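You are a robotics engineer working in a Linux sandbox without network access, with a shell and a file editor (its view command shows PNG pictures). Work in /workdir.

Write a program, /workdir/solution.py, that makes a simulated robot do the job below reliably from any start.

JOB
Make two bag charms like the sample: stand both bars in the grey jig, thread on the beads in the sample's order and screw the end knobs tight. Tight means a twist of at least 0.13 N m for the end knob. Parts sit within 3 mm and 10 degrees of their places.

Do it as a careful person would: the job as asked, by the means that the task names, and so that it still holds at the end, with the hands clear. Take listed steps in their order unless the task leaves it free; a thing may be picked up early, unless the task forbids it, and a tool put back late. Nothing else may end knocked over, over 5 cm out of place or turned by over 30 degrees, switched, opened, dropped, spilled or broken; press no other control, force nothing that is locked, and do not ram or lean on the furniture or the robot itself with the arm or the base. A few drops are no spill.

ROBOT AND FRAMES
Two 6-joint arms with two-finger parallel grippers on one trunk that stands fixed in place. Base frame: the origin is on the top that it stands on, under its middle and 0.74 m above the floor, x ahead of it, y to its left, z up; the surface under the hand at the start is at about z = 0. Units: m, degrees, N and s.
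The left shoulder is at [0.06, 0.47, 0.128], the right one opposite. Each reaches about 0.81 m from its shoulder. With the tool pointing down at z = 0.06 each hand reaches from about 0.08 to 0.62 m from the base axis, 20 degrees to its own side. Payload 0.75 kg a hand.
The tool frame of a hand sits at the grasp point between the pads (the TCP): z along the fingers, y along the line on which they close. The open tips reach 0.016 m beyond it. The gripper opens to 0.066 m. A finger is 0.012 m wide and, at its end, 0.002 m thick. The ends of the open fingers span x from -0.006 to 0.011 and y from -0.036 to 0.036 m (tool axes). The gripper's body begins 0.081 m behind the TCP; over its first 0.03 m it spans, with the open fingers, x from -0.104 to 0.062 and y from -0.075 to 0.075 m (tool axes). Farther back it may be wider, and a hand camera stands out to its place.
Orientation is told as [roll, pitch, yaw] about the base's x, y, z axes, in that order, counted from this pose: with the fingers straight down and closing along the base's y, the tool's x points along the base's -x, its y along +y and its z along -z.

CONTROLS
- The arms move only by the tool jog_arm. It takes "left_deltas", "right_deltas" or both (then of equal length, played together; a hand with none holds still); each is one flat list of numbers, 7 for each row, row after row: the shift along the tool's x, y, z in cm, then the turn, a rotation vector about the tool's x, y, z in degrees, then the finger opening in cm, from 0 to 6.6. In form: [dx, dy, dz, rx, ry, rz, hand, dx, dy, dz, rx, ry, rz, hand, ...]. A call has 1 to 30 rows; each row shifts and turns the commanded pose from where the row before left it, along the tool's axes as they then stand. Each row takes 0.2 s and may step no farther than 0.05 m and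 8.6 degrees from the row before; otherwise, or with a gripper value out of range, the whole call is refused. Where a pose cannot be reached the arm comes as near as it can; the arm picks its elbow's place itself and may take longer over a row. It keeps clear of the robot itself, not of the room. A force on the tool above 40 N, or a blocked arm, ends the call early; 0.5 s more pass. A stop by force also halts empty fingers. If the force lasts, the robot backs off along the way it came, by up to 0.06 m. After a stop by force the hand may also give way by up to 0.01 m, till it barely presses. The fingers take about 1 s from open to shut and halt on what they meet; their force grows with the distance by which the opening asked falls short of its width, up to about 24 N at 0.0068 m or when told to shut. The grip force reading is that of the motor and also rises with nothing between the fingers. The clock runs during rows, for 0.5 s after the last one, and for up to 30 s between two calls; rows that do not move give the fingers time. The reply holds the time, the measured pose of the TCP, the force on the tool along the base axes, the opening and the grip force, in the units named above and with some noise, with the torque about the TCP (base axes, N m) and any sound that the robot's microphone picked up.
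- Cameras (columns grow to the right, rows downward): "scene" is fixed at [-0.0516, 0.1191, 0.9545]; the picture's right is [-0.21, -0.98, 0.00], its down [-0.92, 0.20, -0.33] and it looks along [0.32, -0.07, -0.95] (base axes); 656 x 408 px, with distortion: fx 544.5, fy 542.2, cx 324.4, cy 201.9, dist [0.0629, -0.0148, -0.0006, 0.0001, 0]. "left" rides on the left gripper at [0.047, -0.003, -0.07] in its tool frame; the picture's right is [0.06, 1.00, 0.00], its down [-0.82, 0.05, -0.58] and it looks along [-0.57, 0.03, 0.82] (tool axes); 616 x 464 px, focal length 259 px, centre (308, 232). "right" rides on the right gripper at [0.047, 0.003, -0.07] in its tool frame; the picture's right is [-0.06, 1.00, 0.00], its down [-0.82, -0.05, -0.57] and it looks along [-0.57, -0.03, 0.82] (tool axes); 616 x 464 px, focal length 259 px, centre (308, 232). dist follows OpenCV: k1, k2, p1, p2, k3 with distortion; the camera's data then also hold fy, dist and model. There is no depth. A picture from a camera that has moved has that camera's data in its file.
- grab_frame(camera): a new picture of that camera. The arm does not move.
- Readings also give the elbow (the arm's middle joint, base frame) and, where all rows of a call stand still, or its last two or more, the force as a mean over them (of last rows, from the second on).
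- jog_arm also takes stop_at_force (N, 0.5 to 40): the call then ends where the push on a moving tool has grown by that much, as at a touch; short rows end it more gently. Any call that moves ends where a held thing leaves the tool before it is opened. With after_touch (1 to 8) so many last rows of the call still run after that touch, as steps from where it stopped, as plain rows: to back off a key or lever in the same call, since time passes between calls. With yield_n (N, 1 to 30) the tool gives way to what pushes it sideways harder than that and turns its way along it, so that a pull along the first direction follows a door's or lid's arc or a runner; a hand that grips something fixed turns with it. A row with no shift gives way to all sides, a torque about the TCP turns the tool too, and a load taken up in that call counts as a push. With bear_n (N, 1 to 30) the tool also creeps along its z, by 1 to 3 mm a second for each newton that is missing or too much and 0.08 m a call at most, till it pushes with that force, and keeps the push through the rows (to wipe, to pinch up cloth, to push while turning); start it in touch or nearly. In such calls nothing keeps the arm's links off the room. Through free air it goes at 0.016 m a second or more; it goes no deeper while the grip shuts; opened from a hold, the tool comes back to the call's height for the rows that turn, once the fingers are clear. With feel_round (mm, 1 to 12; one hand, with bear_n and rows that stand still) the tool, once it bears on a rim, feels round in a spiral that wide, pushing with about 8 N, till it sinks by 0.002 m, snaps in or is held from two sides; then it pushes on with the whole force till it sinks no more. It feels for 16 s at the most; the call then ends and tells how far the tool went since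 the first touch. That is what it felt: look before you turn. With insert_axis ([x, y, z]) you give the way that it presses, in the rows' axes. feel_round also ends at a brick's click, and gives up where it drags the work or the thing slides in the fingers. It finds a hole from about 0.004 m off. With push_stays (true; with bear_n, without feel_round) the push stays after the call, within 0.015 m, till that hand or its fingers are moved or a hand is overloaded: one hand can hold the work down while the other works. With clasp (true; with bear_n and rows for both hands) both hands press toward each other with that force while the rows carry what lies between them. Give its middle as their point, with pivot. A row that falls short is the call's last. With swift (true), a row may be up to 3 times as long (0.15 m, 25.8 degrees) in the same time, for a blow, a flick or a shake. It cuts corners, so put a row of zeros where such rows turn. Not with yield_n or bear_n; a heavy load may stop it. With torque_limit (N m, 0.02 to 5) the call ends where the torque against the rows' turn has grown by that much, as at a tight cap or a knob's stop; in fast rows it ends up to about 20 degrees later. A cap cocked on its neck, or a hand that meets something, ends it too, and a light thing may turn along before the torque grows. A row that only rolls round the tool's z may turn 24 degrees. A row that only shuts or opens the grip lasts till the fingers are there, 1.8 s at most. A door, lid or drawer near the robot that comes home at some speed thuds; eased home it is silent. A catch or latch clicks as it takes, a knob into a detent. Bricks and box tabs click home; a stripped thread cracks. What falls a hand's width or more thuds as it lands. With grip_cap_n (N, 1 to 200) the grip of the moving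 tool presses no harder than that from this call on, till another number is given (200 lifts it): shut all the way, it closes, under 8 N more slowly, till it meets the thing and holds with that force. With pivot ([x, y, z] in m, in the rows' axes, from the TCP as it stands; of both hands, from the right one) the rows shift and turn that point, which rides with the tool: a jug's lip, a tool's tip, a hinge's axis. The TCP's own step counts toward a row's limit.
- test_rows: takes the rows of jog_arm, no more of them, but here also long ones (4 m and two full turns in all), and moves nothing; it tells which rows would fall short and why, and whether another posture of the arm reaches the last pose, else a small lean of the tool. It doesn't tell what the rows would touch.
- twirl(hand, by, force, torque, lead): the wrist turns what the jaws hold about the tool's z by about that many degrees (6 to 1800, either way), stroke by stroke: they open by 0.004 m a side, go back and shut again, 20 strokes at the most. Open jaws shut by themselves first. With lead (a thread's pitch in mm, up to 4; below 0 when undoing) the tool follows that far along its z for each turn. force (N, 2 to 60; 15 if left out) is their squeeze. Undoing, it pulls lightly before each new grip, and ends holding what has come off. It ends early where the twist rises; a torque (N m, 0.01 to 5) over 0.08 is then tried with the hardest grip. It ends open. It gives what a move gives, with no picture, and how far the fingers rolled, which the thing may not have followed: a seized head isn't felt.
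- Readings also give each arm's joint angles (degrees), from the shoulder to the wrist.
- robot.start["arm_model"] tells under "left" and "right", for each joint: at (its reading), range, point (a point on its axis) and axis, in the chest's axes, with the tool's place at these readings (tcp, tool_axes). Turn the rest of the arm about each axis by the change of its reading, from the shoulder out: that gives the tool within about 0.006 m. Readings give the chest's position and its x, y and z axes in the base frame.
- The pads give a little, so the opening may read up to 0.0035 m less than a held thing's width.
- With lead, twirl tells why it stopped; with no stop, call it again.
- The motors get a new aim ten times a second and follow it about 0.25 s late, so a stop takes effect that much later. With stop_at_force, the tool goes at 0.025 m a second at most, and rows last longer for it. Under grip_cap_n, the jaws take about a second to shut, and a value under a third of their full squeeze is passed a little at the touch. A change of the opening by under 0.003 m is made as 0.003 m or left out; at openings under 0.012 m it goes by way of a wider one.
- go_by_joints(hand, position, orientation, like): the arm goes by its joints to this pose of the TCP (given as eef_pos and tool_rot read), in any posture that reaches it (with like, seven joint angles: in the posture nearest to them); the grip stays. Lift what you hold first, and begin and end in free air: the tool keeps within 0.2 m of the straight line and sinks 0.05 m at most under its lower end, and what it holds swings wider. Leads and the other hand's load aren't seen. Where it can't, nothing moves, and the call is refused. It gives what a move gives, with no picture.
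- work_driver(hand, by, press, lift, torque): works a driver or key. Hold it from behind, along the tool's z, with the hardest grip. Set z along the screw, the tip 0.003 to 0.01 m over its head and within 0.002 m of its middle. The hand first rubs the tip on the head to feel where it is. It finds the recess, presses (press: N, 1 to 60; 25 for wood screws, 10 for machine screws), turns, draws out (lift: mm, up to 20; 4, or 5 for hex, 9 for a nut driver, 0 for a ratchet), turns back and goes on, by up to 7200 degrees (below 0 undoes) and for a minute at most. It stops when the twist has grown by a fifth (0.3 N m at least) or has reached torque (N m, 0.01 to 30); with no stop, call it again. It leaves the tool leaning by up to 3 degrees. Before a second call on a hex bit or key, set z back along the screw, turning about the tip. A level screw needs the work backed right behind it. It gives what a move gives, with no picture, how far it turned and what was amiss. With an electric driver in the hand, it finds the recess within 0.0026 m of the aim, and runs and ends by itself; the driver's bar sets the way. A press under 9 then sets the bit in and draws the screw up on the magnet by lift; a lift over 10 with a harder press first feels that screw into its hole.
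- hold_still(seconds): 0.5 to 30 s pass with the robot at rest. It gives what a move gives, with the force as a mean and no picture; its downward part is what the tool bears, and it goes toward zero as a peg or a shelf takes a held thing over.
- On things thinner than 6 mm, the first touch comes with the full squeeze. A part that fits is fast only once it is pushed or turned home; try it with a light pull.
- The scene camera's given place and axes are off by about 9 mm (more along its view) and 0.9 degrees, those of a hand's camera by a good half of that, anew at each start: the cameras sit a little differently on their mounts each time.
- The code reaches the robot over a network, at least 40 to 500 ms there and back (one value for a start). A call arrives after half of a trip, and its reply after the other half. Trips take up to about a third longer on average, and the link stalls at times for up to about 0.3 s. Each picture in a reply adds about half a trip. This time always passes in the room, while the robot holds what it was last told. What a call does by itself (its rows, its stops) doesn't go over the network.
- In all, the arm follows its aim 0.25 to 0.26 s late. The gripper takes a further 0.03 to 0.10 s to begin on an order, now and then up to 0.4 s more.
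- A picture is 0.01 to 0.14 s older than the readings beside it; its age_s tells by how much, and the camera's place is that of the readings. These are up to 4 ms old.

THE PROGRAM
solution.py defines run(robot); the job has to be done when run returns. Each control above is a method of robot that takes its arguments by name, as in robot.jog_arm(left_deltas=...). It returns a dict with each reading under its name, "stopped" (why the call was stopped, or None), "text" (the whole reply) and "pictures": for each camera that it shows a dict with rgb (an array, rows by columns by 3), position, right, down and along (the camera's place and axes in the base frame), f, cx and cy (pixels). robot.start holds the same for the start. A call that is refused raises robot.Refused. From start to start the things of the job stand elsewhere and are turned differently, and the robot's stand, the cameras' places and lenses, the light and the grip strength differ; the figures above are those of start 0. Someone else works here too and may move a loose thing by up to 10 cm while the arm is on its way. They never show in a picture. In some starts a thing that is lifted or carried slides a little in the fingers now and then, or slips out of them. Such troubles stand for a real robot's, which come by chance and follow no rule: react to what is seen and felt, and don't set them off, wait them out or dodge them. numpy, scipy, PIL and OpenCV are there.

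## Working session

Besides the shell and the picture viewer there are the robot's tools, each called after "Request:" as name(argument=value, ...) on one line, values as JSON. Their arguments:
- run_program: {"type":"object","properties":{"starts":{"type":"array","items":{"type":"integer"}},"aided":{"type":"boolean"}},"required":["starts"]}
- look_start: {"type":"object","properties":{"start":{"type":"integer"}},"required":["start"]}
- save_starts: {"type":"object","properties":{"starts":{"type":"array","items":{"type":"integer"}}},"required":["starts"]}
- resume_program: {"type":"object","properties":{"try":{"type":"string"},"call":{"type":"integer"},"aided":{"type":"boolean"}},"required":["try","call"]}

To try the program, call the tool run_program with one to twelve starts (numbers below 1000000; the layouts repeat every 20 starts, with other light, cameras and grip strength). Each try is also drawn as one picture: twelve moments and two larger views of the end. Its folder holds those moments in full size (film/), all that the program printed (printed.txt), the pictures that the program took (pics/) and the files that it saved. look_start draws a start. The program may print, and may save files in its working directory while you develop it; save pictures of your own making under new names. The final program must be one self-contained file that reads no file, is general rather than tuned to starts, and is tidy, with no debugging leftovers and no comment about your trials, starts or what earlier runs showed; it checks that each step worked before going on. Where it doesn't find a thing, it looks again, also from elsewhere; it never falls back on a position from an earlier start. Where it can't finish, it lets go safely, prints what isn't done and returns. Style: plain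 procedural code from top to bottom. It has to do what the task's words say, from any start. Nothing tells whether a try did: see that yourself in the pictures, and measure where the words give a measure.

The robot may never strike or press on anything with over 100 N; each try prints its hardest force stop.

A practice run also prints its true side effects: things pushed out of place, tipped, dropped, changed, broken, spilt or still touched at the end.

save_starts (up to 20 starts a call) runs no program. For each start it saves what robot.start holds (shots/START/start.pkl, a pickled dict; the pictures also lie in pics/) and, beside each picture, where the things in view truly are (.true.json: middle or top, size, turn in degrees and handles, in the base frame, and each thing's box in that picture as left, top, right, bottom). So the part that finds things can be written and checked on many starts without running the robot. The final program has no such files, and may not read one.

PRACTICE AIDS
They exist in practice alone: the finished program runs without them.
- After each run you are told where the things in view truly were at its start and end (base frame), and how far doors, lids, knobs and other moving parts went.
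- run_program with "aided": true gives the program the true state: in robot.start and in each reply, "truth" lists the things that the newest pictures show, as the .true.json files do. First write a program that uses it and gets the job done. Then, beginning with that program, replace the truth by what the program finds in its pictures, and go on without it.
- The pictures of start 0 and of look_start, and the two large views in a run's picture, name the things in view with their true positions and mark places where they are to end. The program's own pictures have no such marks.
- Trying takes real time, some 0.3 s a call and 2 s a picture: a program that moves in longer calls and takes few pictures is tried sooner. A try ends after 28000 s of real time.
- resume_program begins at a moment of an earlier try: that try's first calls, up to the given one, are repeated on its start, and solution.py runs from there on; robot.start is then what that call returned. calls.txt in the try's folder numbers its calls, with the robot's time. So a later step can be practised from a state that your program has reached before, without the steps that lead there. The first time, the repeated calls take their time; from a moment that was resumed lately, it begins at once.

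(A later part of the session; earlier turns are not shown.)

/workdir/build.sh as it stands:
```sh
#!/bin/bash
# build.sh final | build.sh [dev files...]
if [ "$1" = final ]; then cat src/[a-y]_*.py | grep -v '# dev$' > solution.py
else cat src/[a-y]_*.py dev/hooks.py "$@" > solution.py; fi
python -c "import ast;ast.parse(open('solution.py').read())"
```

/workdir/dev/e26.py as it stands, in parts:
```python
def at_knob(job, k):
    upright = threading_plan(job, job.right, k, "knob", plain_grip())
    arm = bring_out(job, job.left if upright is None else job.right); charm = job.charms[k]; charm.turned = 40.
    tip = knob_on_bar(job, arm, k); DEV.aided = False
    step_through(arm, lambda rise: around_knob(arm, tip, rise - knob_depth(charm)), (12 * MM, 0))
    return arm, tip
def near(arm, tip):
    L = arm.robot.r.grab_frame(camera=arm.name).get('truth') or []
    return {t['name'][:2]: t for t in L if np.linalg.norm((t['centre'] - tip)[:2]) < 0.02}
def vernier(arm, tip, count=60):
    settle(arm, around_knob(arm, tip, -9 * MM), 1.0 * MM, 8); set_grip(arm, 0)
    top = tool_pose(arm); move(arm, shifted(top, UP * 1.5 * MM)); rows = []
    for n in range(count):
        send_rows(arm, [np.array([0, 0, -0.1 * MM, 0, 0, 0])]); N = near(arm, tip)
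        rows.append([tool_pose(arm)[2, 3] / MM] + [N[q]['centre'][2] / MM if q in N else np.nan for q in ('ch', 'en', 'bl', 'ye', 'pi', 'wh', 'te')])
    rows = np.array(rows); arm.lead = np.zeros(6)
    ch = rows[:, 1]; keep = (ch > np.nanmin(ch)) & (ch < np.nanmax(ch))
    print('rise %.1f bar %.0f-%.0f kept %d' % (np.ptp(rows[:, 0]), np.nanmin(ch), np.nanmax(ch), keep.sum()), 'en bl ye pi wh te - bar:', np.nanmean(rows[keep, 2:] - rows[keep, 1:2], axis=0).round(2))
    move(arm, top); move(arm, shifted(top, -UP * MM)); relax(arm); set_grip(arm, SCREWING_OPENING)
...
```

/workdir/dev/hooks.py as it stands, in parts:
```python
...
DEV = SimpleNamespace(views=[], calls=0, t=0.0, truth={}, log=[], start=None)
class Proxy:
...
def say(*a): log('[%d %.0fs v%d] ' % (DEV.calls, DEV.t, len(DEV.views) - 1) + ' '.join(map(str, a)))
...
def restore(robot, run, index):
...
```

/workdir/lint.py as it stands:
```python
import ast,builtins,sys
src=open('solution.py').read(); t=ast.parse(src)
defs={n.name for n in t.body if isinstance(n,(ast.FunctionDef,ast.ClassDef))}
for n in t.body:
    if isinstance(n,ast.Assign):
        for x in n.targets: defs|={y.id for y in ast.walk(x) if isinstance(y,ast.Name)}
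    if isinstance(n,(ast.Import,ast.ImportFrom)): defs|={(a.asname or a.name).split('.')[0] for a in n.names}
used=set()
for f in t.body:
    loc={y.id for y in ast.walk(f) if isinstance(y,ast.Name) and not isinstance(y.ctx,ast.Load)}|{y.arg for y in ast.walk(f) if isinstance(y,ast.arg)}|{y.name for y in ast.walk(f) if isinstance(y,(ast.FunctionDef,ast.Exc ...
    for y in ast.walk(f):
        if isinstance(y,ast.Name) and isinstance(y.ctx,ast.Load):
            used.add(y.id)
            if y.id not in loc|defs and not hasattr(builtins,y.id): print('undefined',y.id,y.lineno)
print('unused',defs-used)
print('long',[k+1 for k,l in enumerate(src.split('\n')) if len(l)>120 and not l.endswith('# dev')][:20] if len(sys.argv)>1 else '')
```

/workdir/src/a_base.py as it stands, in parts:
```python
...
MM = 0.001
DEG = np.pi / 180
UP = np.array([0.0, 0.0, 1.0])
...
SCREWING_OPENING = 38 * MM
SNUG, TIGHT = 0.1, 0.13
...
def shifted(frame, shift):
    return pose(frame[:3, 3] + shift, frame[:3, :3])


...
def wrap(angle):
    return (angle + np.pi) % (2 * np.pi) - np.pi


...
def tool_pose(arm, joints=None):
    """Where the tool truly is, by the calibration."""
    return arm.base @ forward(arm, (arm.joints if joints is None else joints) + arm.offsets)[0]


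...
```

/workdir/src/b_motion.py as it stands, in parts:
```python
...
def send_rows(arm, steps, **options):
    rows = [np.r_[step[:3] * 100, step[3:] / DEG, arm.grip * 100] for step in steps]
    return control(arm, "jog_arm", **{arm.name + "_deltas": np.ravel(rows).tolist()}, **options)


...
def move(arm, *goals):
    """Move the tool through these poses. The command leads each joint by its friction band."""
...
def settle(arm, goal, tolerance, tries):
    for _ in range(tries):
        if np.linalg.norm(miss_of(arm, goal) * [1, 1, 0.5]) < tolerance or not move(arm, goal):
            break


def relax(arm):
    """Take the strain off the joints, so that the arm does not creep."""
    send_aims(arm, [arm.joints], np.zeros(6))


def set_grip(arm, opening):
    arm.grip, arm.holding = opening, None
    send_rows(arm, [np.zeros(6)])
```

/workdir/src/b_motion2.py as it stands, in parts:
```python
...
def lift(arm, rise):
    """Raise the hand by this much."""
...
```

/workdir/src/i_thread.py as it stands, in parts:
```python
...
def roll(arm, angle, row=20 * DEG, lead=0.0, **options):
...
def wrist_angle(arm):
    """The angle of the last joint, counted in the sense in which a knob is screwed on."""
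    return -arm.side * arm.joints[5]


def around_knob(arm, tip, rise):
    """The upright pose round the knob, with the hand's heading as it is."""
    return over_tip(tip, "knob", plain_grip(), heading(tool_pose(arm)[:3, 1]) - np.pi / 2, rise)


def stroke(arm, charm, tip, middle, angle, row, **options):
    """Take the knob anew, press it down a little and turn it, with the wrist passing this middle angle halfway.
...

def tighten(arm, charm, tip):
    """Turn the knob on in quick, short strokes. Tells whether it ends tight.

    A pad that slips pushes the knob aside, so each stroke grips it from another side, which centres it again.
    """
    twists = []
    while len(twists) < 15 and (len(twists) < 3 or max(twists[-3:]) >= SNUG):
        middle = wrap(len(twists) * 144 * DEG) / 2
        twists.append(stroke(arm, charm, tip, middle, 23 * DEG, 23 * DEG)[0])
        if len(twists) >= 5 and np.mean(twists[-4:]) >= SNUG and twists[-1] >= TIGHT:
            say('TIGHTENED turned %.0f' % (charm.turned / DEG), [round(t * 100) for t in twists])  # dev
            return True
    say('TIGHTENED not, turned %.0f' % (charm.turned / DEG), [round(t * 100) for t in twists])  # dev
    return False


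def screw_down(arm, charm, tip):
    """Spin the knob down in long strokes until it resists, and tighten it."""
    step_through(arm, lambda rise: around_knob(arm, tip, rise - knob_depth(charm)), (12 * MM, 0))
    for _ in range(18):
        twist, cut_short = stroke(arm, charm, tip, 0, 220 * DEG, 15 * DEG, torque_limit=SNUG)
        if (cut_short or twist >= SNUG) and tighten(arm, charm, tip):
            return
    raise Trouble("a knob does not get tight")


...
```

Request:
resume_program(try="065_start51", call=1224, aided=true)

```text
start 51: the program ran to its end; ended at 1334 s after 270 calls; force stops 0; side effects: none; picture: runs/068_start51/film.png
truly, at the start (base frame, m): beading jig middle [0.233, 0.047, 0.012], turned -34.0 degrees; charm bar middle [0.215, -0.09, 0.055], turned -74.0 degrees; teal bead middle [0.331, 0.303, 0.011], turned 80.0 degrees; white bead middle [0.316, 0.218, 0.009], turned 80.0 degrees; pink bead middle [0.241, 0.319, 0.012], turned 80.0 degrees; yellow bead middle [0.226, 0.235, 0.009], turned 80.0 degrees; blue bead middle [0.233, 0.277, 0.011], turned 80.0 degrees; charm bar middle [0.228, -0.138, 0.055], turned -74.0 degrees; teal bead middle [0.294, 0.354, 0.011], turned 80.0 degrees; white bead middle [0.279, 0.269, 0.009], turned 80.0 degrees; pink bead middle [0.271, 0.227, 0.012], turned 80.0 degrees; blue bead middle [0.324, 0.261, 0.011], turned 80.0 degrees; end knob middle [0.362, 0.05, 0.008], turned 63.0 degrees; end knob middle [0.299, -0.194, 0.008], turned 66.0 degrees; rack side middle [0.312, -0.425, 0.085], turned -90.0 degrees; rack side middle [0.312, -0.355, 0.085], turned -90.0 degrees
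truly, at the end (base frame, m): beading jig middle [0.233, 0.047, 0.012], turned -34.0 degrees; charm bar middle [0.262, 0.028, 0.057], turned -34.0 degrees; teal bead middle [0.262, 0.028, 0.04], turned 80.0 degrees; white bead middle [0.262, 0.028, 0.052], turned 74.0 degrees; pink bead middle [0.203, 0.067, 0.065], turned 89.0 degrees; yellow bead middle [0.262, 0.028, 0.078], turned 62.0 degrees; blue bead middle [0.204, 0.068, 0.089], turned 20.0 degrees; charm bar middle [0.204, 0.067, 0.057], turned -34.0 degrees; teal bead middle [0.204, 0.067, 0.04], turned 106.0 degrees; white bead middle [0.204, 0.068, 0.052], turned 61.0 degrees; pink bead middle [0.262, 0.028, 0.065], turned 69.0 degrees; yellow bead middle [0.204, 0.067, 0.078], turned 11.0 degrees; blue bead middle [0.262, 0.028, 0.089], turned 28.0 degrees; end knob middle [0.262, 0.028, 0.104], turned -33.0 degrees; end knob middle [0.204, 0.067, 0.104], turned -111.0 degrees; bar holder middle [0.222, -0.116, 0.011], turned -74.0 degrees
k 1 rise 10.5 bar 60-70 kept 51 en bl ye pi wh te - bar: [ 46.94  32.49  21.02   8.08  -4.88 -16.78]
k 0 rise 3.0 bar 57-60 kept 15 en bl ye pi wh te - bar: [ 47.    32.47  21.     8.07  -4.93 -16.87]
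```

```bash
cd /workdir && python - <<'E'
s=open('dev/e26.py').read()
s=s[:s.index('def vernier')]+'''
def rel(arm, tip):
    n = near(arm, tip)
    return round(wrap((n['en']['yaw'] - n['ch']['yaw']) * DEG) / DEG) if 'en' in n and 'ch' in n else None
def creep(arm, tip, level, count=50):
    T = arm.name + '_torque'; roll(arm, -wrist_angle(arm))
    settle(arm, around_knob(arm, tip, -10 * MM), 1.0 * MM, 8); set_grip(arm, 0); move(arm, shifted(tool_pose(arm), -UP * MM))
    roll(arm, np.sign(level) * 4 * DEG); a = rel(arm, tip); j0 = wrist_angle(arm); tq = []; t0 = DEV.t; est = level
    for n in range(count):
        step = float(np.clip((level - est) * 12, -0.6, 0.6))
        t = send_rows(arm, [np.array([0, 0, 0, 0, 0, step * DEG])] + [np.zeros(6)])[T][2]; tq.append(t); est += 0.5 * (t - est)
    b = rel(arm, tip); rolled = (wrist_angle(arm) - j0) / DEG; relax(arm); set_grip(arm, SCREWING_OPENING)
    return '%.2f: T%.3f rolled %.0f knob %s>%s %.0fs' % (level, np.mean(tq), rolled, a, b, DEV.t - t0)
def run(robot):
    robot = Proxy(robot)
    job = restore(robot, '056_start51', 112)
    for a in (job.left, job.right): a.lead = np.zeros(6); a.holding = None
    for k in (1, 0):
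        arm, tip = at_knob(job, k); print('k', k, ' | '.join(creep(arm, tip, level) for level in (0.05, 0.08, 0.11, -0.05, -0.08))); lift(arm, 35 * MM)
'''
open('dev/e27.py','w').write(s)
E
./build.sh dev/e27.py && echo ok
```

```text
ok
```

Request:
resume_program(try="066_start51", call=1158, aided=true)

```text
start 51: the program ran to its end; ended at 1725 s after 613 calls; force stops 0; side effects: none; picture: runs/069_start51/film.png
truly, at the start (base frame, m): beading jig middle [0.233, 0.047, 0.012], turned -34.0 degrees; charm bar middle [0.215, -0.09, 0.055], turned -74.0 degrees; teal bead middle [0.331, 0.303, 0.011], turned 80.0 degrees; white bead middle [0.316, 0.218, 0.009], turned 80.0 degrees; pink bead middle [0.241, 0.319, 0.012], turned 80.0 degrees; yellow bead middle [0.226, 0.235, 0.009], turned 80.0 degrees; blue bead middle [0.233, 0.277, 0.011], turned 80.0 degrees; charm bar middle [0.228, -0.138, 0.055], turned -74.0 degrees; teal bead middle [0.294, 0.354, 0.011], turned 80.0 degrees; white bead middle [0.279, 0.269, 0.009], turned 80.0 degrees; pink bead middle [0.271, 0.227, 0.012], turned 80.0 degrees; blue bead middle [0.324, 0.261, 0.011], turned 80.0 degrees; end knob middle [0.362, 0.05, 0.008], turned 63.0 degrees; end knob middle [0.299, -0.194, 0.008], turned 66.0 degrees; rack side middle [0.312, -0.425, 0.085], turned -90.0 degrees; rack side middle [0.312, -0.355, 0.085], turned -90.0 degrees
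truly, at the end (base frame, m): beading jig middle [0.233, 0.047, 0.012], turned -34.0 degrees; charm bar middle [0.262, 0.027, 0.057], turned -34.0 degrees; teal bead middle [0.263, 0.027, 0.04], turned 82.0 degrees; white bead middle [0.263, 0.027, 0.052], turned 77.0 degrees; pink bead middle [0.204, 0.066, 0.065], turned 112.0 degrees; yellow bead middle [0.263, 0.028, 0.078], turned 66.0 degrees; blue bead middle [0.233, 0.277, 0.011], turned 80.0 degrees; charm bar middle [0.204, 0.067, 0.057], turned -32.0 degrees; teal bead middle [0.204, 0.066, 0.04], turned 118.0 degrees; white bead middle [0.204, 0.067, 0.052], turned 78.0 degrees; pink bead middle [0.263, 0.028, 0.065], turned 72.0 degrees; yellow bead middle [0.205, 0.067, 0.078], turned 39.0 degrees; blue bead middle [0.263, 0.028, 0.089], turned 31.0 degrees; end knob middle [0.262, 0.027, 0.104], turned 3.0 degrees; end knob middle [0.204, 0.067, 0.104], turned -62.0 degrees; bar holder middle [0.222, -0.116, 0.011], turned -74.0 degrees
k 1 0.05: T0.048 rolled 2 knob -30>-31 51s | 0.08: T0.078 rolled 2 knob -30>-30 51s | 0.11: T0.089 rolled 11 knob -30>-31 52s | -0.05: T-0.049 rolled -1 knob -31>-30 51s | -0.08: T-0.080 rolled -1 knob -30>-30 51s
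k 0 0.05: T0.050 rolled 1 knob 31>30 51s | 0.08: T0.070 rolled 5 knob 30>30 51s | 0.11: T0.101 rolled 5 knob 29>27 51s | -0.05: T-0.045 rolled -4 knob 27>28 51s | -0.08: T-0.067 rolled -8 knob 29>37 51s
```

Request:
resume_program(try="065_start51", call=1224, aided=true)

```text
start 51: the program ran to its end; ended at 1773 s after 611 calls; force stops 0; side effects: none; picture: runs/070_start51/film.png
truly, at the start (base frame, m): beading jig middle [0.233, 0.047, 0.012], turned -34.0 degrees; charm bar middle [0.215, -0.09, 0.055], turned -74.0 degrees; teal bead middle [0.331, 0.303, 0.011], turned 80.0 degrees; white bead middle [0.316, 0.218, 0.009], turned 80.0 degrees; pink bead middle [0.241, 0.319, 0.012], turned 80.0 degrees; yellow bead middle [0.226, 0.235, 0.009], turned 80.0 degrees; blue bead middle [0.233, 0.277, 0.011], turned 80.0 degrees; charm bar middle [0.228, -0.138, 0.055], turned -74.0 degrees; teal bead middle [0.294, 0.354, 0.011], turned 80.0 degrees; white bead middle [0.279, 0.269, 0.009], turned 80.0 degrees; pink bead middle [0.271, 0.227, 0.012], turned 80.0 degrees; blue bead middle [0.324, 0.261, 0.011], turned 80.0 degrees; end knob middle [0.362, 0.05, 0.008], turned 63.0 degrees; end knob middle [0.299, -0.194, 0.008], turned 66.0 degrees; rack side middle [0.312, -0.425, 0.085], turned -90.0 degrees; rack side middle [0.312, -0.355, 0.085], turned -90.0 degrees
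truly, at the end (base frame, m): beading jig middle [0.233, 0.047, 0.012], turned -34.0 degrees; charm bar middle [0.262, 0.027, 0.057], turned -34.0 degrees; teal bead middle [0.263, 0.027, 0.04], turned 80.0 degrees; white bead middle [0.263, 0.027, 0.052], turned 75.0 degrees; pink bead middle [0.204, 0.067, 0.065], turned 91.0 degrees; yellow bead middle [0.262, 0.028, 0.078], turned 65.0 degrees; blue bead middle [0.204, 0.067, 0.089], turned 23.0 degrees; charm bar middle [0.204, 0.067, 0.057], turned -32.0 degrees; teal bead middle [0.204, 0.067, 0.04], turned 108.0 degrees; white bead middle [0.204, 0.067, 0.052], turned 63.0 degrees; pink bead middle [0.263, 0.028, 0.065], turned 71.0 degrees; yellow bead middle [0.204, 0.067, 0.078], turned 14.0 degrees; blue bead middle [0.263, 0.028, 0.089], turned 32.0 degrees; end knob middle [0.262, 0.027, 0.104], turned -24.0 degrees; end knob middle [0.204, 0.067, 0.104], turned -108.0 degrees; bar holder middle [0.222, -0.116, 0.011], turned -74.0 degrees
k 1 0.05: T0.047 rolled 2 knob -77>-78 51s | 0.08: T0.072 rolled 4 knob -78>-79 51s | 0.11: T0.080 rolled 17 knob -79>-84 51s | -0.05: T-0.047 rolled -2 knob -84>-83 51s | -0.08: T-0.068 rolled -7 knob -84>-76 51s
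k 0 0.05: T0.050 rolled 1 knob 2>2 51s | 0.08: T0.080 rolled 1 knob 2>2 51s | 0.11: T0.107 rolled 3 knob 2>1 51s | -0.05: T-0.043 rolled -5 knob 2>4 51s | -0.08: T-0.066 rolled -9 knob 4>10 51s
```

```bash
cd /workdir && python - <<'E'
s=open('dev/e27.py').read()
s=s[:s.index('def creep')]+'''
def take(arm, tip, at, press=0):
    roll(arm, at * DEG - wrist_angle(arm)); settle(arm, around_knob(arm, tip, -10 * MM), 1.0 * MM, 8); set_grip(arm, 0)
    if press: move(arm, shifted(tool_pose(arm), -UP * press * MM))
def release(arm): relax(arm); set_grip(arm, SCREWING_OPENING)
def run(robot):
    robot = Proxy(robot)
    job = restore(robot, '056_start51', 112)
    for a in (job.left, job.right): a.lead = np.zeros(6); a.holding = None
    arm, tip = at_knob(job, 1); T = arm.name + '_torque'; r0 = rel(arm, tip); print('tight at', r0)
    for press in (-2, 3, 7, -2, 10):
        for n in range(6):
            take(arm, tip, 30 - 40 * (n % 2)); left = 60 - wrap((rel(arm, tip) - r0) * DEG) / DEG
            if left > 8: roll(arm, -min(left, 50) * DEG, 25 * DEG, swift=True)
            release(arm)
            if left <= 8: break
        take(arm, tip, -30, press); out = []; F = []
        for n in range(11):
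            tq = [roll(arm, 2 * DEG, 2 * DEG)[T][2] for _ in range(3)]; F.append(arm.force[2])
            out.append('%s:%.0f' % (rel(arm, tip), 1000 * np.mean(tq)))
        print('press', press, 'Fz %.1f' % np.mean(F), *out); release(arm)
'''
open('dev/e28.py','w').write(s)
E
./build.sh dev/e28.py && echo ok
```

```text
ok
```

Request:
resume_program(try="066_start51", call=1158, aided=true)

```text
start 51: the program ran to its end; ended at 1431 s after 389 calls; force stops 0; side effects: none; picture: runs/071_start51/film.png
truly, at the start (base frame, m): beading jig middle [0.233, 0.047, 0.012], turned -34.0 degrees; charm bar middle [0.215, -0.09, 0.055], turned -74.0 degrees; teal bead middle [0.331, 0.303, 0.011], turned 80.0 degrees; white bead middle [0.316, 0.218, 0.009], turned 80.0 degrees; pink bead middle [0.241, 0.319, 0.012], turned 80.0 degrees; yellow bead middle [0.226, 0.235, 0.009], turned 80.0 degrees; blue bead middle [0.233, 0.277, 0.011], turned 80.0 degrees; charm bar middle [0.228, -0.138, 0.055], turned -74.0 degrees; teal bead middle [0.294, 0.354, 0.011], turned 80.0 degrees; white bead middle [0.279, 0.269, 0.009], turned 80.0 degrees; pink bead middle [0.271, 0.227, 0.012], turned 80.0 degrees; blue bead middle [0.324, 0.261, 0.011], turned 80.0 degrees; end knob middle [0.362, 0.05, 0.008], turned 63.0 degrees; end knob middle [0.299, -0.194, 0.008], turned 66.0 degrees; rack side middle [0.312, -0.425, 0.085], turned -90.0 degrees; rack side middle [0.312, -0.355, 0.085], turned -90.0 degrees
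truly, at the end (base frame, m): beading jig middle [0.233, 0.047, 0.012], turned -34.0 degrees; charm bar middle [0.262, 0.028, 0.057], turned -36.0 degrees; teal bead middle [0.263, 0.028, 0.04], turned 80.0 degrees; white bead middle [0.263, 0.027, 0.052], turned 74.0 degrees; pink bead middle [0.205, 0.067, 0.065], turned 95.0 degrees; yellow bead middle [0.262, 0.028, 0.078], turned 62.0 degrees; blue bead middle [0.233, 0.277, 0.011], turned 80.0 degrees; charm bar middle [0.204, 0.067, 0.057], turned -37.0 degrees; teal bead middle [0.204, 0.066, 0.04], turned 109.0 degrees; white bead middle [0.205, 0.066, 0.052], turned 63.0 degrees; pink bead middle [0.262, 0.028, 0.065], turned 68.0 degrees; yellow bead middle [0.205, 0.067, 0.078], turned 23.0 degrees; blue bead middle [0.262, 0.028, 0.089], turned 26.0 degrees; end knob middle [0.262, 0.028, 0.104], turned -5.0 degrees; end knob middle [0.204, 0.067, 0.104], turned -62.0 degrees; bar holder middle [0.222, -0.116, 0.011], turned -74.0 degrees
tight at -30
press -2 Fz -3.6 26:20 20:-3 15:20 8:20 3:-7 -4:10 -9:-7 -15:40 -20:90 -26:107 -28:160
press 3 Fz 10.4 23:27 18:10 13:43 7:-33 2:37 -4:10 -10:-23 -15:33 -20:77 -25:127 -26:123
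press 7 Fz 13.8 23:47 18:43 14:40 7:27 2:47 -4:20 -10:33 -15:33 -19:80 -23:97 -23:97
press -2 Fz -2.8 27:-3 21:10 15:3 9:10 3:0 -3:7 -9:3 -14:43 -19:67 -25:113 -28:170
press 10 Fz 14.9 24:23 18:17 12:57 7:17 1:10 -4:20 -10:30 -16:43 -20:97 -24:100 -25:123
```

```bash
cd /workdir && python - <<'E'
s=open('dev/e27.py').read()
t=open('dev/e28.py').read()
s=s[:s.index('def run')]+t[t.index('def take'):t.index('def run')]+'''
def run(robot):
    robot = Proxy(robot)
    job = restore(robot, '056_start51', 112)
    for a in (job.left, job.right): a.lead = np.zeros(6); a.holding = None
    for k in (1, 0):
        arm, tip = at_knob(job, k); T = arm.name + '_torque'; print('k', k, rel(arm, tip))
        for name, angle, row, kw in (('fast', 46, 23, {}), ('slow', 40, 1.4, {}), ('swift', 50, 25, {'swift': True}), ('slow', 40, 1.4, {})):
            out = []
            for n in range(12):
                take(arm, tip, (n * 72 + 90) % 180 - 90 - angle / 2, 1); t = roll(arm, angle * DEG, row * DEG, **kw)[T][2]; release(arm)
                out.append('%s/%.0f' % (rel(arm, tip), t * 100))
            print(name, *out, '|', creep(arm, tip, -0.08, 25))
        lift(arm, 35 * MM)
'''
open('dev/e29.py','w').write(s)
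E
./build.sh dev/e29.py && echo ok
```

```text
ok
```

Request:
resume_program(try="065_start51", call=1224, aided=true)

```text
start 51: the program ran to its end; ended at 2560 s after 1226 calls; force stops 0; side effects: none; picture: runs/072_start51/film.png
truly, at the start (base frame, m): beading jig middle [0.233, 0.047, 0.012], turned -34.0 degrees; charm bar middle [0.215, -0.09, 0.055], turned -74.0 degrees; teal bead middle [0.331, 0.303, 0.011], turned 80.0 degrees; white bead middle [0.316, 0.218, 0.009], turned 80.0 degrees; pink bead middle [0.241, 0.319, 0.012], turned 80.0 degrees; yellow bead middle [0.226, 0.235, 0.009], turned 80.0 degrees; blue bead middle [0.233, 0.277, 0.011], turned 80.0 degrees; charm bar middle [0.228, -0.138, 0.055], turned -74.0 degrees; teal bead middle [0.294, 0.354, 0.011], turned 80.0 degrees; white bead middle [0.279, 0.269, 0.009], turned 80.0 degrees; pink bead middle [0.271, 0.227, 0.012], turned 80.0 degrees; blue bead middle [0.324, 0.261, 0.011], turned 80.0 degrees; end knob middle [0.362, 0.05, 0.008], turned 63.0 degrees; end knob middle [0.299, -0.194, 0.008], turned 66.0 degrees; rack side middle [0.312, -0.425, 0.085], turned -90.0 degrees; rack side middle [0.312, -0.355, 0.085], turned -90.0 degrees
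truly, at the end (base frame, m): beading jig middle [0.233, 0.047, 0.012], turned -35.0 degrees; charm bar middle [0.262, 0.027, 0.057], turned -32.0 degrees; teal bead middle [0.263, 0.027, 0.04], turned 81.0 degrees; white bead middle [0.263, 0.027, 0.052], turned 75.0 degrees; pink bead middle [0.204, 0.067, 0.065], turned 84.0 degrees; yellow bead middle [0.262, 0.027, 0.078], turned 63.0 degrees; blue bead middle [0.204, 0.067, 0.089], turned 11.0 degrees; charm bar middle [0.204, 0.067, 0.057], turned -32.0 degrees; teal bead middle [0.204, 0.067, 0.04], turned 105.0 degrees; white bead middle [0.204, 0.067, 0.052], turned 58.0 degrees; pink bead middle [0.262, 0.027, 0.065], turned 69.0 degrees; yellow bead middle [0.204, 0.067, 0.078], turned 4.0 degrees; blue bead middle [0.262, 0.027, 0.089], turned 28.0 degrees; end knob middle [0.262, 0.027, 0.104], turned -37.0 degrees; end knob middle [0.204, 0.067, 0.104], turned -130.0 degrees; bar holder middle [0.222, -0.116, 0.011], turned -74.0 degrees
k 1 -76
fast -77/19 -78/2 -78/9 -78/12 -80/15 -80/12 -80/-2 -80/11 -81/12 -81/20 -81/11 -82/14 | -0.08: T-0.060 rolled -5 knob -81>-79 27s
slow -80/6 -83/22 -84/12 -85/8 -88/15 -88/9 -89/3 -90/12 -92/13 -93/16 -94/-3 -94/2 | -0.08: T-0.070 rolled -4 knob -94>-91 27s
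swift -91/6 -92/3 -92/11 -92/15 -92/15 -92/7 -92/16 -93/6 -93/16 -94/12 -93/10 -93/2 | -0.08: T-0.067 rolled -4 knob -93>-90 26s
slow -91/3 -92/11 -93/8 -95/13 -95/12 -96/-1 -97/13 -99/16 -99/17 -99/12 -101/13 -102/9 | -0.08: T-0.067 rolled -4 knob -101>-98 27s
k 0 2
fast 2/12 2/13 2/11 2/12 2/12 2/9 2/11 2/11 1/16 2/16 1/8 1/10 | -0.08: T-0.059 rolled -5 knob 2>3 27s
slow 3/13 3/10 2/12 2/18 1/17 1/9 1/12 -1/15 -1/14 0/17 -1/13 -2/15 | -0.08: T-0.065 rolled -4 knob -1>0 27s
swift 1/4 1/12 0/11 0/16 0/-2 0/9 0/11 0/9 0/15 -4/1 -5/15 -4/16 | -0.08: T-0.056 rolled -6 knob -4>-2 27s
slow -3/17 -3/1 -4/6 -3/14 -4/4 -4/17 -4/12 -5/14 -5/10 -5/15 -6/17 -6/17 | -0.08: T-0.063 rolled -4 knob -6>-5 27s
```

```bash
cd /workdir && python - <<'E'
s=open('src/i_thread.py').read()
a=s.index('def tighten'); b=s.index('def screw_down')
s=s[:a]+'''def tighten(arm, charm, tip):
    """Turn the knob on in short strokes. Tells whether it ends tight.

    Quick strokes, which twist hardest, take turns with slow ones, which give the beads time to settle.
    A pad that slips pushes the knob aside, so each stroke grips it from another side, which centres it again.
    """
    twists = []
    for count in range(31):
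        middle = wrap(count * 144 * DEG) / 2
        if count % 2:
            stroke(arm, charm, tip, middle, 28 * DEG, DEG)
            continue
        twists.append(stroke(arm, charm, tip, middle, 23 * DEG, 23 * DEG)[0])
        if len(twists) >= 3 and max(twists[-3:]) < SNUG:
            break
        if len(twists) >= 7 and np.mean(twists[-4:]) >= SNUG and twists[-1] >= TIGHT:
            say('TIGHTENED turned %.0f' % (charm.turned / DEG), [round(t * 100) for t in twists])  # dev
            return True
    say('TIGHTENED not, turned %.0f' % (charm.turned / DEG), [round(t * 100) for t in twists])  # dev
    return False


'''+s[b:]
open('src/i_thread.py','w').write(s)
E
./build.sh final && python lint.py 1 && ./build.sh && echo built
```

```text
unused {'run'}
long []
built
```

Request:
run_program(starts=[82,83,84,85,86,87,91,98])

```text
start 82: the program ran to its end; ended at 1353 s after 882 calls; force stops 0; side effects: none; picture: runs/073_start82/film.png
truly, at the start (base frame, m): beading jig middle [0.211, -0.025, 0.012], turned -49.0 degrees; charm bar middle [0.339, -0.173, 0.055], turned -84.0 degrees; teal bead middle [0.367, 0.215, 0.011], turned 102.0 degrees; white bead middle [0.385, 0.131, 0.009], turned 102.0 degrees; pink bead middle [0.277, 0.196, 0.012], turned 102.0 degrees; yellow bead middle [0.295, 0.112, 0.009], turned 102.0 degrees; blue bead middle [0.286, 0.154, 0.011], turned 102.0 degrees; charm bar middle [0.344, -0.222, 0.055], turned -84.0 degrees; teal bead middle [0.313, 0.248, 0.011], turned 102.0 degrees; white bead middle [0.331, 0.163, 0.009], turned 102.0 degrees; pink bead middle [0.34, 0.121, 0.012], turned 102.0 degrees; yellow bead middle [0.268, 0.238, 0.009], turned 102.0 degrees; blue bead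 middle [0.376, 0.173, 0.011], turned 102.0 degrees; end knob middle [0.264, -0.144, 0.008], turned -127.0 degrees; end knob middle [0.371, -0.3, 0.008], turned 155.0 degrees; sample charm middle [0.352, -0.071, 0.075], turned -90.0 degrees
truly, at the end (base frame, m): beading jig middle [0.211, -0.025, 0.012], turned -49.0 degrees; charm bar middle [0.234, -0.051, 0.057], turned -52.0 degrees; teal bead middle [0.189, 0.001, 0.04], turned 60.0 degrees; white bead middle [0.234, -0.052, 0.052], turned 73.0 degrees; pink bead middle [0.234, -0.052, 0.065], turned 54.0 degrees; yellow bead middle [0.188, 0.001, 0.078], turned 71.0 degrees; blue bead middle [0.234, -0.052, 0.089], turned 43.0 degrees; charm bar middle [0.188, 0.002, 0.057], turned 128.0 degrees; teal bead middle [0.234, -0.051, 0.04], turned 68.0 degrees; white bead middle [0.188, 0.002, 0.052], turned 104.0 degrees; pink bead middle [0.189, 0.001, 0.065], turned 36.0 degrees; yellow bead middle [0.234, -0.052, 0.078], turned 54.0 degrees; blue bead middle [0.188, 0.001, 0.089], turned 54.0 degrees; end knob middle [0.234, -0.051, 0.104], turned -82.0 degrees; end knob middle [0.188, 0.002, 0.104], turned -101.0 degrees; rack side middle [0.312, -0.455, 0.085], turned -90.0 degrees
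Charm 1 is done.
Charm 2 is done.
0 events; ['turned 2450 [19, 20, 11, 9, 8, 3]', 'turned 2936 [6, 9, 14, 13, 15, 11, 8, 9, 13]', 'turned 2507 [14, 15, 15, 14, 6, 9, 13]']

start 83: the program ran to its end; ended at 1182 s after 895 calls; force stops 0; side effects: none; picture: runs/073_start83/film.png
truly, at the start (base frame, m): beading jig middle [0.248, -0.03, 0.012], turned -56.0 degrees; charm bar middle [0.226, -0.153, 0.055], turned -96.0 degrees; teal bead middle [0.279, 0.228, 0.011], turned 88.0 degrees; white bead middle [0.277, 0.142, 0.009], turned 88.0 degrees; pink bead middle [0.187, 0.23, 0.012], turned 88.0 degrees; yellow bead middle [0.185, 0.144, 0.009], turned 88.0 degrees; blue bead middle [0.186, 0.187, 0.011], turned 88.0 degrees; charm bar middle [0.221, -0.203, 0.055], turned -96.0 degrees; teal bead middle [0.234, 0.272, 0.011], turned 88.0 degrees; white bead middle [0.232, 0.186, 0.009], turned 88.0 degrees; pink bead middle [0.231, 0.143, 0.012], turned 88.0 degrees; yellow bead middle [0.188, 0.273, 0.009], turned 88.0 degrees; blue bead middle [0.278, 0.185, 0.011], turned 88.0 degrees; end knob middle [0.368, -0.206, 0.008], turned 91.0 degrees; end knob middle [0.255, -0.311, 0.008], turned -125.0 degrees; sample charm middle [0.477, -0.057, 0.075], turned -87.0 degrees
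truly, at the end (base frame, m): beading jig middle [0.248, -0.03, 0.012], turned -56.0 degrees; charm bar middle [0.228, -0.001, 0.057], turned -59.0 degrees; teal bead middle [0.229, 0.0, 0.04], turned 82.0 degrees; white bead middle [0.267, -0.059, 0.052], turned 91.0 degrees; pink bead middle [0.267, -0.059, 0.065], turned 63.0 degrees; yellow bead middle [0.228, -0.001, 0.078], turned 72.0 degrees; blue bead middle [0.267, -0.059, 0.089], turned 48.0 degrees; charm bar middle [0.267, -0.059, 0.057], turned -59.0 degrees; teal bead middle [0.268, -0.059, 0.04], turned 64.0 degrees; white bead middle [0.228, 0.0, 0.052], turned 79.0 degrees; pink bead middle [0.228, 0.0, 0.065], turned 56.0 degrees; yellow bead middle [0.267, -0.059, 0.078], turned 55.0 degrees; blue bead middle [0.228, -0.001, 0.089], turned 57.0 degrees; end knob middle [0.267, -0.059, 0.104], turned 48.0 degrees; end knob middle [0.228, -0.001, 0.104], turned -140.0 degrees; rack side middle [0.312, -0.455, 0.085], turned -90.0 degrees
Charm 1 is done.
Charm 2 is done.
0 events; ['turned 2447 [20, 22, 16, 9, 9, 6]', 'turned 2868 [12, 9, 10, 8, 13, 17, 9, 3, 14]', 'turned 2570 [12, 7, 12, 9, 10, 13, 12, 14]']

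start 84: the program ran to its end; ended at 1127 s after 824 calls; force stops 0; side effects: none; picture: runs/073_start84/film.png
truly, at the start (base frame, m): beading jig middle [0.187, -0.056, 0.012], turned -33.0 degrees; charm bar middle [0.338, -0.198, 0.055], turned -63.0 degrees; teal bead middle [0.277, 0.157, 0.011], turned 90.0 degrees; white bead middle [0.277, 0.071, 0.009], turned 90.0 degrees; pink bead middle [0.185, 0.157, 0.012], turned 90.0 degrees; yellow bead middle [0.185, 0.071, 0.009], turned 90.0 degrees; blue bead middle [0.185, 0.114, 0.011], turned 90.0 degrees; charm bar middle [0.361, -0.243, 0.055], turned -63.0 degrees; teal bead middle [0.231, 0.2, 0.011], turned 90.0 degrees; white bead middle [0.231, 0.114, 0.009], turned 90.0 degrees; pink bead middle [0.231, 0.071, 0.012], turned 90.0 degrees; yellow bead middle [0.185, 0.2, 0.009], turned 90.0 degrees; blue bead middle [0.277, 0.114, 0.011], turned 90.0 degrees; end knob middle [0.326, -0.111, 0.008], turned 163.0 degrees; end knob middle [0.189, -0.261, 0.008], turned -113.0 degrees; sample charm middle [0.436, -0.052, 0.075], turned -99.0 degrees
truly, at the end (base frame, m): beading jig middle [0.187, -0.056, 0.012], turned -34.0 degrees; charm bar middle [0.158, -0.036, 0.057], turned -36.0 degrees; teal bead middle [0.157, -0.036, 0.04], turned 53.0 degrees; white bead middle [0.216, -0.074, 0.052], turned 81.0 degrees; pink bead middle [0.157, -0.036, 0.065], turned 11.0 degrees; yellow bead middle [0.157, -0.036, 0.078], turned 28.0 degrees; blue bead middle [0.216, -0.074, 0.089], turned 47.0 degrees; charm bar middle [0.216, -0.075, 0.057], turned -36.0 degrees; teal bead middle [0.216, -0.074, 0.04], turned 89.0 degrees; white bead middle [0.157, -0.036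, 0.052], turned 105.0 degrees; pink bead middle [0.216, -0.075, 0.065], turned 117.0 degrees; yellow bead middle [0.216, -0.074, 0.078], turned 46.0 degrees; blue bead middle [0.158, -0.036, 0.089], turned 49.0 degrees; end knob middle [0.216, -0.075, 0.104], turned 85.0 degrees; end knob middle [0.158, -0.036, 0.104], turned -134.0 degrees; rack side middle [0.312, -0.455, 0.085], turned -90.0 degrees
Charm 1 is done.
Charm 2 is done.
[181 250s v50] NOT PICKED pink
1 events; ['turned 2503 [18, 14, 15, 14, 16, 14, 16]', 'turned 562 [2, 1, -2]', 'turned 2507 [16, 20, 19, 15, 17, 16, 25]']

start 85: the program ran to its end; ended at 1189 s after 839 calls; force stops 0; side effects: none; picture: runs/073_start85/film.png
truly, at the start (base frame, m): beading jig middle [0.159, -0.07, 0.012], turned -74.0 degrees; charm bar middle [0.27, -0.13, 0.055], turned -108.0 degrees; teal bead middle [0.307, 0.182, 0.011], turned 105.0 degrees; white bead middle [0.33, 0.099, 0.009], turned 105.0 degrees; pink bead middle [0.219, 0.158, 0.012], turned 105.0 degrees; yellow bead middle [0.241, 0.075, 0.009], turned 105.0 degrees; blue bead middle [0.23, 0.117, 0.011], turned 105.0 degrees; charm bar middle [0.255, -0.178, 0.055], turned -108.0 degrees; teal bead middle [0.252, 0.212, 0.011], turned 105.0 degrees; white bead middle [0.274, 0.129, 0.009], turned 105.0 degrees; pink bead middle [0.286, 0.087, 0.012], turned 105.0 degrees; yellow bead middle [0.207, 0.2, 0.009], turned 105.0 degrees; blue bead middle [0.319, 0.141, 0.011], turned 105.0 degrees; end knob middle [0.391, -0.187, 0.008], turned -110.0 degrees; sample charm middle [0.385, -0.046, 0.075], turned -81.0 degrees; bar holder middle [0.262, -0.154, 0.011], turned -108.0 degrees
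truly, at the end (base frame, m): beading jig middle [0.159, -0.07, 0.012], turned -74.0 degrees; charm bar middle [0.149, -0.036, 0.057], turned -76.0 degrees; teal bead middle [0.15, -0.036, 0.04], turned 57.0 degrees; white bead middle [0.149, -0.036, 0.052], turned 50.0 degrees; pink bead middle [0.168, -0.104, 0.065], turned 40.0 degrees; yellow bead middle [0.168, -0.104, 0.078], turned 86.0 degrees; blue bead middle [0.15, -0.036, 0.089], turned 63.0 degrees; charm bar middle [0.169, -0.103, 0.057], turned -76.0 degrees; teal bead middle [0.169, -0.104, 0.04], turned 74.0 degrees; white bead middle [0.168, -0.104, 0.052], turned 79.0 degrees; pink bead middle [0.149, -0.035, 0.065], turned 143.0 degrees; yellow bead middle [0.15, -0.036, 0.078], turned 58.0 degrees; blue bead middle [0.168, -0.104, 0.089], turned 56.0 degrees; end knob middle [0.149, -0.036, 0.104], turned 56.0 degrees; end knob middle [0.169, -0.103, 0.104], turned -126.0 degrees; rack side middle [0.312, -0.455, 0.085], turned -90.0 degrees
Charm 1 is done.
Charm 2 is done.
[184 255s v51] NOT PICKED pink
1 events; ['turned 342 [3, 6, 3]', 'turned 2493 [14, 16, 17, 20, 17, 22, 13]', 'turned 2506 [19, 20, 21, 14, 19, 21, 23]']

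start 86: the program ran to its end; ended at 1080 s after 803 calls; force stops 0; side effects: none; picture: runs/073_start86/film.png
truly, at the start (base frame, m): beading jig middle [0.2, -0.014, 0.012], turned 117.0 degrees; charm bar middle [0.166, -0.137, 0.055], turned -99.0 degrees; teal bead middle [0.436, 0.14, 0.011], turned 76.0 degrees; white bead middle [0.416, 0.056, 0.009], turned 76.0 degrees; pink bead middle [0.346, 0.162, 0.012], turned 76.0 degrees; yellow bead middle [0.326, 0.078, 0.009], turned 76.0 degrees; blue bead middle [0.336, 0.12, 0.011], turned 76.0 degrees; charm bar middle [0.158, -0.186, 0.055], turned -99.0 degrees; teal bead middle [0.401, 0.192, 0.011], turned 76.0 degrees; white bead middle [0.381, 0.109, 0.009], turned 76.0 degrees; pink bead middle [0.371, 0.067, 0.012], turned 76.0 degrees; yellow bead middle [0.357, 0.203, 0.009], turned 76.0 degrees; blue bead middle [0.426, 0.098, 0.011], turned 76.0 degrees; end knob middle [0.39, -0.151, 0.008], turned 60.0 degrees; end knob middle [0.287, -0.186, 0.008], turned -125.0 degrees; sample charm middle [0.476, -0.06, 0.075], turned -52.0 degrees
truly, at the end (base frame, m): beading jig middle [0.2, -0.014, 0.012], turned 117.0 degrees; charm bar middle [0.184, 0.017, 0.057], turned -65.0 degrees; teal bead middle [0.215, -0.045, 0.04], turned 73.0 degrees; pink bead middle [0.184, 0.017, 0.065], turned 54.0 degrees; yellow bead middle [0.215, -0.045, 0.078], turned 55.0 degrees; blue bead middle [0.215, -0.045, 0.089], turned 49.0 degrees; charm bar middle [0.216, -0.045, 0.057], turned -65.0 degrees; teal bead middle [0.184, 0.017, 0.04], turned 79.0 degrees; white bead middle [0.215, -0.045, 0.052], turned 100.0 degrees; pink bead middle [0.215, -0.045, 0.065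], turned 27.0 degrees; yellow bead middle [0.184, 0.017, 0.078], turned 29.0 degrees; blue bead middle [0.184, 0.017, 0.089], turned 39.0 degrees; end knob middle [0.216, -0.045, 0.104], turned -160.0 degrees; rack side middle [0.312, -0.455, 0.085], turned -90.0 degrees; rack peg middle [0.333, -0.365, 0.039], turned 90.0 degrees; rack peg middle [0.297, -0.365, 0.039], turned 90.0 degrees
Charm 1 is done.
Charm 2 is done.
[624 799s v111]   held SLID 0.65 c1.00 s0.74 w 13.8 [ 0.8   0.   11.19
1 events; ['turned 2593 [15, 16, 16, 10, 5, 12, 9, 12, 14]', 'turned 2510 [7, 11, 15, 10, 9, 21, 20]']

start 87: the program ran to its end; ended at 1233 s after 811 calls; force stops 0; side effects: none; picture: runs/073_start87/film.png
truly, at the start (base frame, m): beading jig middle [0.2, 0.037, 0.012], turned 148.0 degrees; charm bar middle [0.236, -0.155, 0.055], turned -116.0 degrees; teal bead middle [0.385, 0.258, 0.011], turned 99.0 degrees; white bead middle [0.398, 0.173, 0.009], turned 99.0 degrees; pink bead middle [0.294, 0.244, 0.012], turned 99.0 degrees; yellow bead middle [0.307, 0.159, 0.009], turned 99.0 degrees; blue bead middle [0.301, 0.202, 0.011], turned 99.0 degrees; charm bar middle [0.214, -0.2, 0.055], turned -116.0 degrees; teal bead middle [0.333, 0.294, 0.011], turned 99.0 degrees; white bead middle [0.346, 0.208, 0.009], turned 99.0 degrees; pink bead middle [0.352, 0.166, 0.012], turned 99.0 degrees; yellow bead middle [0.288, 0.287, 0.009], turned 99.0 degrees; blue bead middle [0.392, 0.215, 0.011], turned 99.0 degrees; end knob middle [0.268, -0.066, 0.008], turned 105.0 degrees; end knob middle [0.116, -0.108, 0.008], turned 2.0 degrees; sample charm middle [0.394, -0.043, 0.075], turned -55.0 degrees
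truly, at the end (base frame, m): beading jig middle [0.2, 0.037, 0.012], turned 148.0 degrees; charm bar middle [0.17, 0.056, 0.057], turned -34.0 degrees; teal bead middle [0.17, 0.056, 0.04], turned 82.0 degrees; pink bead middle [0.17, 0.057, 0.065], turned 128.0 degrees; blue bead middle [0.17, 0.056, 0.089], turned 54.0 degrees; white bead middle [0.17, 0.056, 0.052], turned 62.0 degrees; yellow bead middle [0.17, 0.056, 0.078], turned 45.0 degrees; end knob middle [0.17, 0.056, 0.104], turned 116.0 degrees; rack side middle [0.262, -0.405, 0.085], turned -90.0 degrees; rack side middle [0.262, -0.475, 0.085], turned -90.0 degrees; rack peg middle [0.319, -0.315, 0.039], turned 90.0 degrees; rack peg middle [0.283, -0.315, 0.039], turned 90.0 degrees; rack peg middle [0.355, -0.315, 0.039], turned 90.0 degrees; rack peg middle [0.247, -0.315, 0.039], turned 90.0 degrees; rack peg middle [0.211, -0.315, 0.039], turned 90.0 degrees; side holder middle [0.26, -0.44, 0.011], turned -90.0 degrees
Charm 1 is done.
Charm 2 is done.
[168 270s v53]   held SLID 0.91 c1.00 s0.74 w 15.1 [-0.33  0.   13.78]
[214 323s v62] NOT PICKED yellow
2 events; ['turned 2532 [19, 20, 22, 10, 12, 12, 15]', 'turned 2492 [20, 21, 23, 20, 10, 11, 14]']

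start 91: the program ran to its end; ended at 1062 s after 809 calls; force stops 0; side effects: none; picture: runs/073_start91/film.png
truly, at the start (base frame, m): beading jig middle [0.233, 0.047, 0.012], turned -34.0 degrees; charm bar middle [0.215, -0.09, 0.055], turned -74.0 degrees; teal bead middle [0.331, 0.303, 0.011], turned 80.0 degrees; white bead middle [0.316, 0.218, 0.009], turned 80.0 degrees; pink bead middle [0.241, 0.319, 0.012], turned 80.0 degrees; yellow bead middle [0.226, 0.235, 0.009], turned 80.0 degrees; blue bead middle [0.233, 0.277, 0.011], turned 80.0 degrees; charm bar middle [0.228, -0.138, 0.055], turned -74.0 degrees; teal bead middle [0.294, 0.354, 0.011], turned 80.0 degrees; white bead middle [0.279, 0.269, 0.009], turned 80.0 degrees; pink bead middle [0.271, 0.227, 0.012], turned 80.0 degrees; yellow bead middle [0.248, 0.362, 0.009], turned 80.0 degrees; blue bead middle [0.324, 0.261, 0.011], turned 80.0 degrees; end knob middle [0.362, 0.05, 0.008], turned 63.0 degrees; end knob middle [0.299, -0.194, 0.008], turned 66.0 degrees; rack side middle [0.312, -0.425, 0.085], turned -90.0 degrees
truly, at the end (base frame, m): beading jig middle [0.233, 0.047, 0.012], turned -34.0 degrees; charm bar middle [0.204, 0.066, 0.057], turned -36.0 degrees; teal bead middle [0.262, 0.027, 0.04], turned 82.0 degrees; white bead middle [0.262, 0.027, 0.052], turned 59.0 degrees; pink bead middle [0.204, 0.066, 0.065], turned -44.0 degrees; yellow bead middle [0.262, 0.028, 0.078], turned 63.0 degrees; blue bead middle [0.204, 0.066, 0.089], turned 33.0 degrees; charm bar middle [0.262, 0.028, 0.057], turned -36.0 degrees; teal bead middle [0.204, 0.066, 0.04], turned 104.0 degrees; white bead middle [0.205, 0.067, 0.052], turned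 56.0 degrees; pink bead middle [0.262, 0.027, 0.065], turned 66.0 degrees; yellow bead middle [0.204, 0.066, 0.078], turned 18.0 degrees; blue bead middle [0.262, 0.027, 0.089], turned 30.0 degrees; end knob middle [0.262, 0.028, 0.104], turned -28.0 degrees; end knob middle [0.204, 0.067, 0.104], turned -92.0 degrees; rack side middle [0.312, -0.425, 0.085], turned -90.0 degrees
Charm 1 is done.
Charm 2 is done.
[407 460s v100] NOT PICKED knob
1 events; ['turned 2556 [17, 5, 19, 17, 19, 9, 11, 20]', 'turned 2507 [12, 21, 12, 12, 10, 14, 19]']

start 98: the program ran to its end; ended at 1057 s after 593 calls; force stops 0; side effects: none; picture: runs/073_start98/film.png
truly, at the start (base frame, m): beading jig middle [0.291, -0.018, 0.012], turned -105.0 degrees; charm bar middle [0.308, -0.186, 0.055], turned -78.0 degrees; teal bead middle [0.27, 0.211, 0.011], turned 67.0 degrees; white bead middle [0.237, 0.131, 0.009], turned 67.0 degrees; pink bead middle [0.185, 0.246, 0.012], turned 67.0 degrees; yellow bead middle [0.152, 0.167, 0.009], turned 67.0 degrees; blue bead middle [0.169, 0.206, 0.011], turned 67.0 degrees; charm bar middle [0.319, -0.235, 0.055], turned -78.0 degrees; teal bead middle [0.244, 0.268, 0.011], turned 67.0 degrees; white bead middle [0.211, 0.189, 0.009], turned 67.0 degrees; pink bead middle [0.194, 0.149, 0.012], turned 67.0 degrees; yellow bead middle [0.202, 0.286, 0.009], turned 67.0 degrees; blue bead middle [0.253, 0.171, 0.011], turned 67.0 degrees; end knob middle [0.173, -0.094, 0.008], turned -87.0 degrees; end knob middle [0.036, -0.264, 0.008], turned -16.0 degrees; sample charm middle [0.424, -0.033, 0.075], turned -72.0 degrees
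truly, at the end (base frame, m): beading jig middle [0.291, -0.018, 0.012], turned -105.0 degrees; charm bar middle [0.3, 0.016, 0.057], turned -104.0 degrees; teal bead middle [0.3, 0.016, 0.04], turned -49.0 degrees; white bead middle [0.282, -0.052, 0.052], turned 131.0 degrees; pink bead middle [0.282, -0.052, 0.065], turned 90.0 degrees; yellow bead middle [0.152, 0.166, 0.009], turned 68.0 degrees; blue bead middle [0.282, -0.052, 0.089], turned 83.0 degrees; charm bar middle [0.282, -0.052, 0.057], turned -105.0 degrees; teal bead middle [0.282, -0.053, 0.04], turned 55.0 degrees; white bead middle [0.267, -0.022, 0.029], turned -65.0 degrees; pink bead middle [0.244, 0.205, 0.012], turned 72.0 degrees; yellow bead middle [0.283, -0.052, 0.078], turned 63.0 degrees; blue bead middle [0.254, 0.171, 0.011], turned 68.0 degrees; end knob middle [0.173, -0.094, 0.008], turned -87.0 degrees; end knob middle [0.036, -0.264, 0.008], turned -16.0 degrees; rack side middle [0.262, -0.455, 0.085], turned -90.0 degrees
Trying again, as a white bead has not got onto its bar.
Trying again, as no white bead is to be seen within reach.
Trying again, as no white bead is to be seen within reach.
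Trying again, as no white bead is to be seen within reach.
Trying again, as no white bead is to be seen within reach.
Trying again, as no white bead is to be seen within reach.
Stopped, as no white bead is to be seen within reach.
Charm 1 is not done: it has no tight knob.
Charm 2 is not done: it lacks beads, it has no tight knob.
[179 302s v51] TROUBLE thread_bead a white bead has not got onto its b
[211 346s v58] NOT PICKED pink
[368 590s v103] TROUBLE thread_bead no white bead is to be seen within
[412 685s v123] TROUBLE thread_bead no white bead is to be seen within
[456 772s v143] TROUBLE thread_bead no white bead is to be seen within
8 events; []
```

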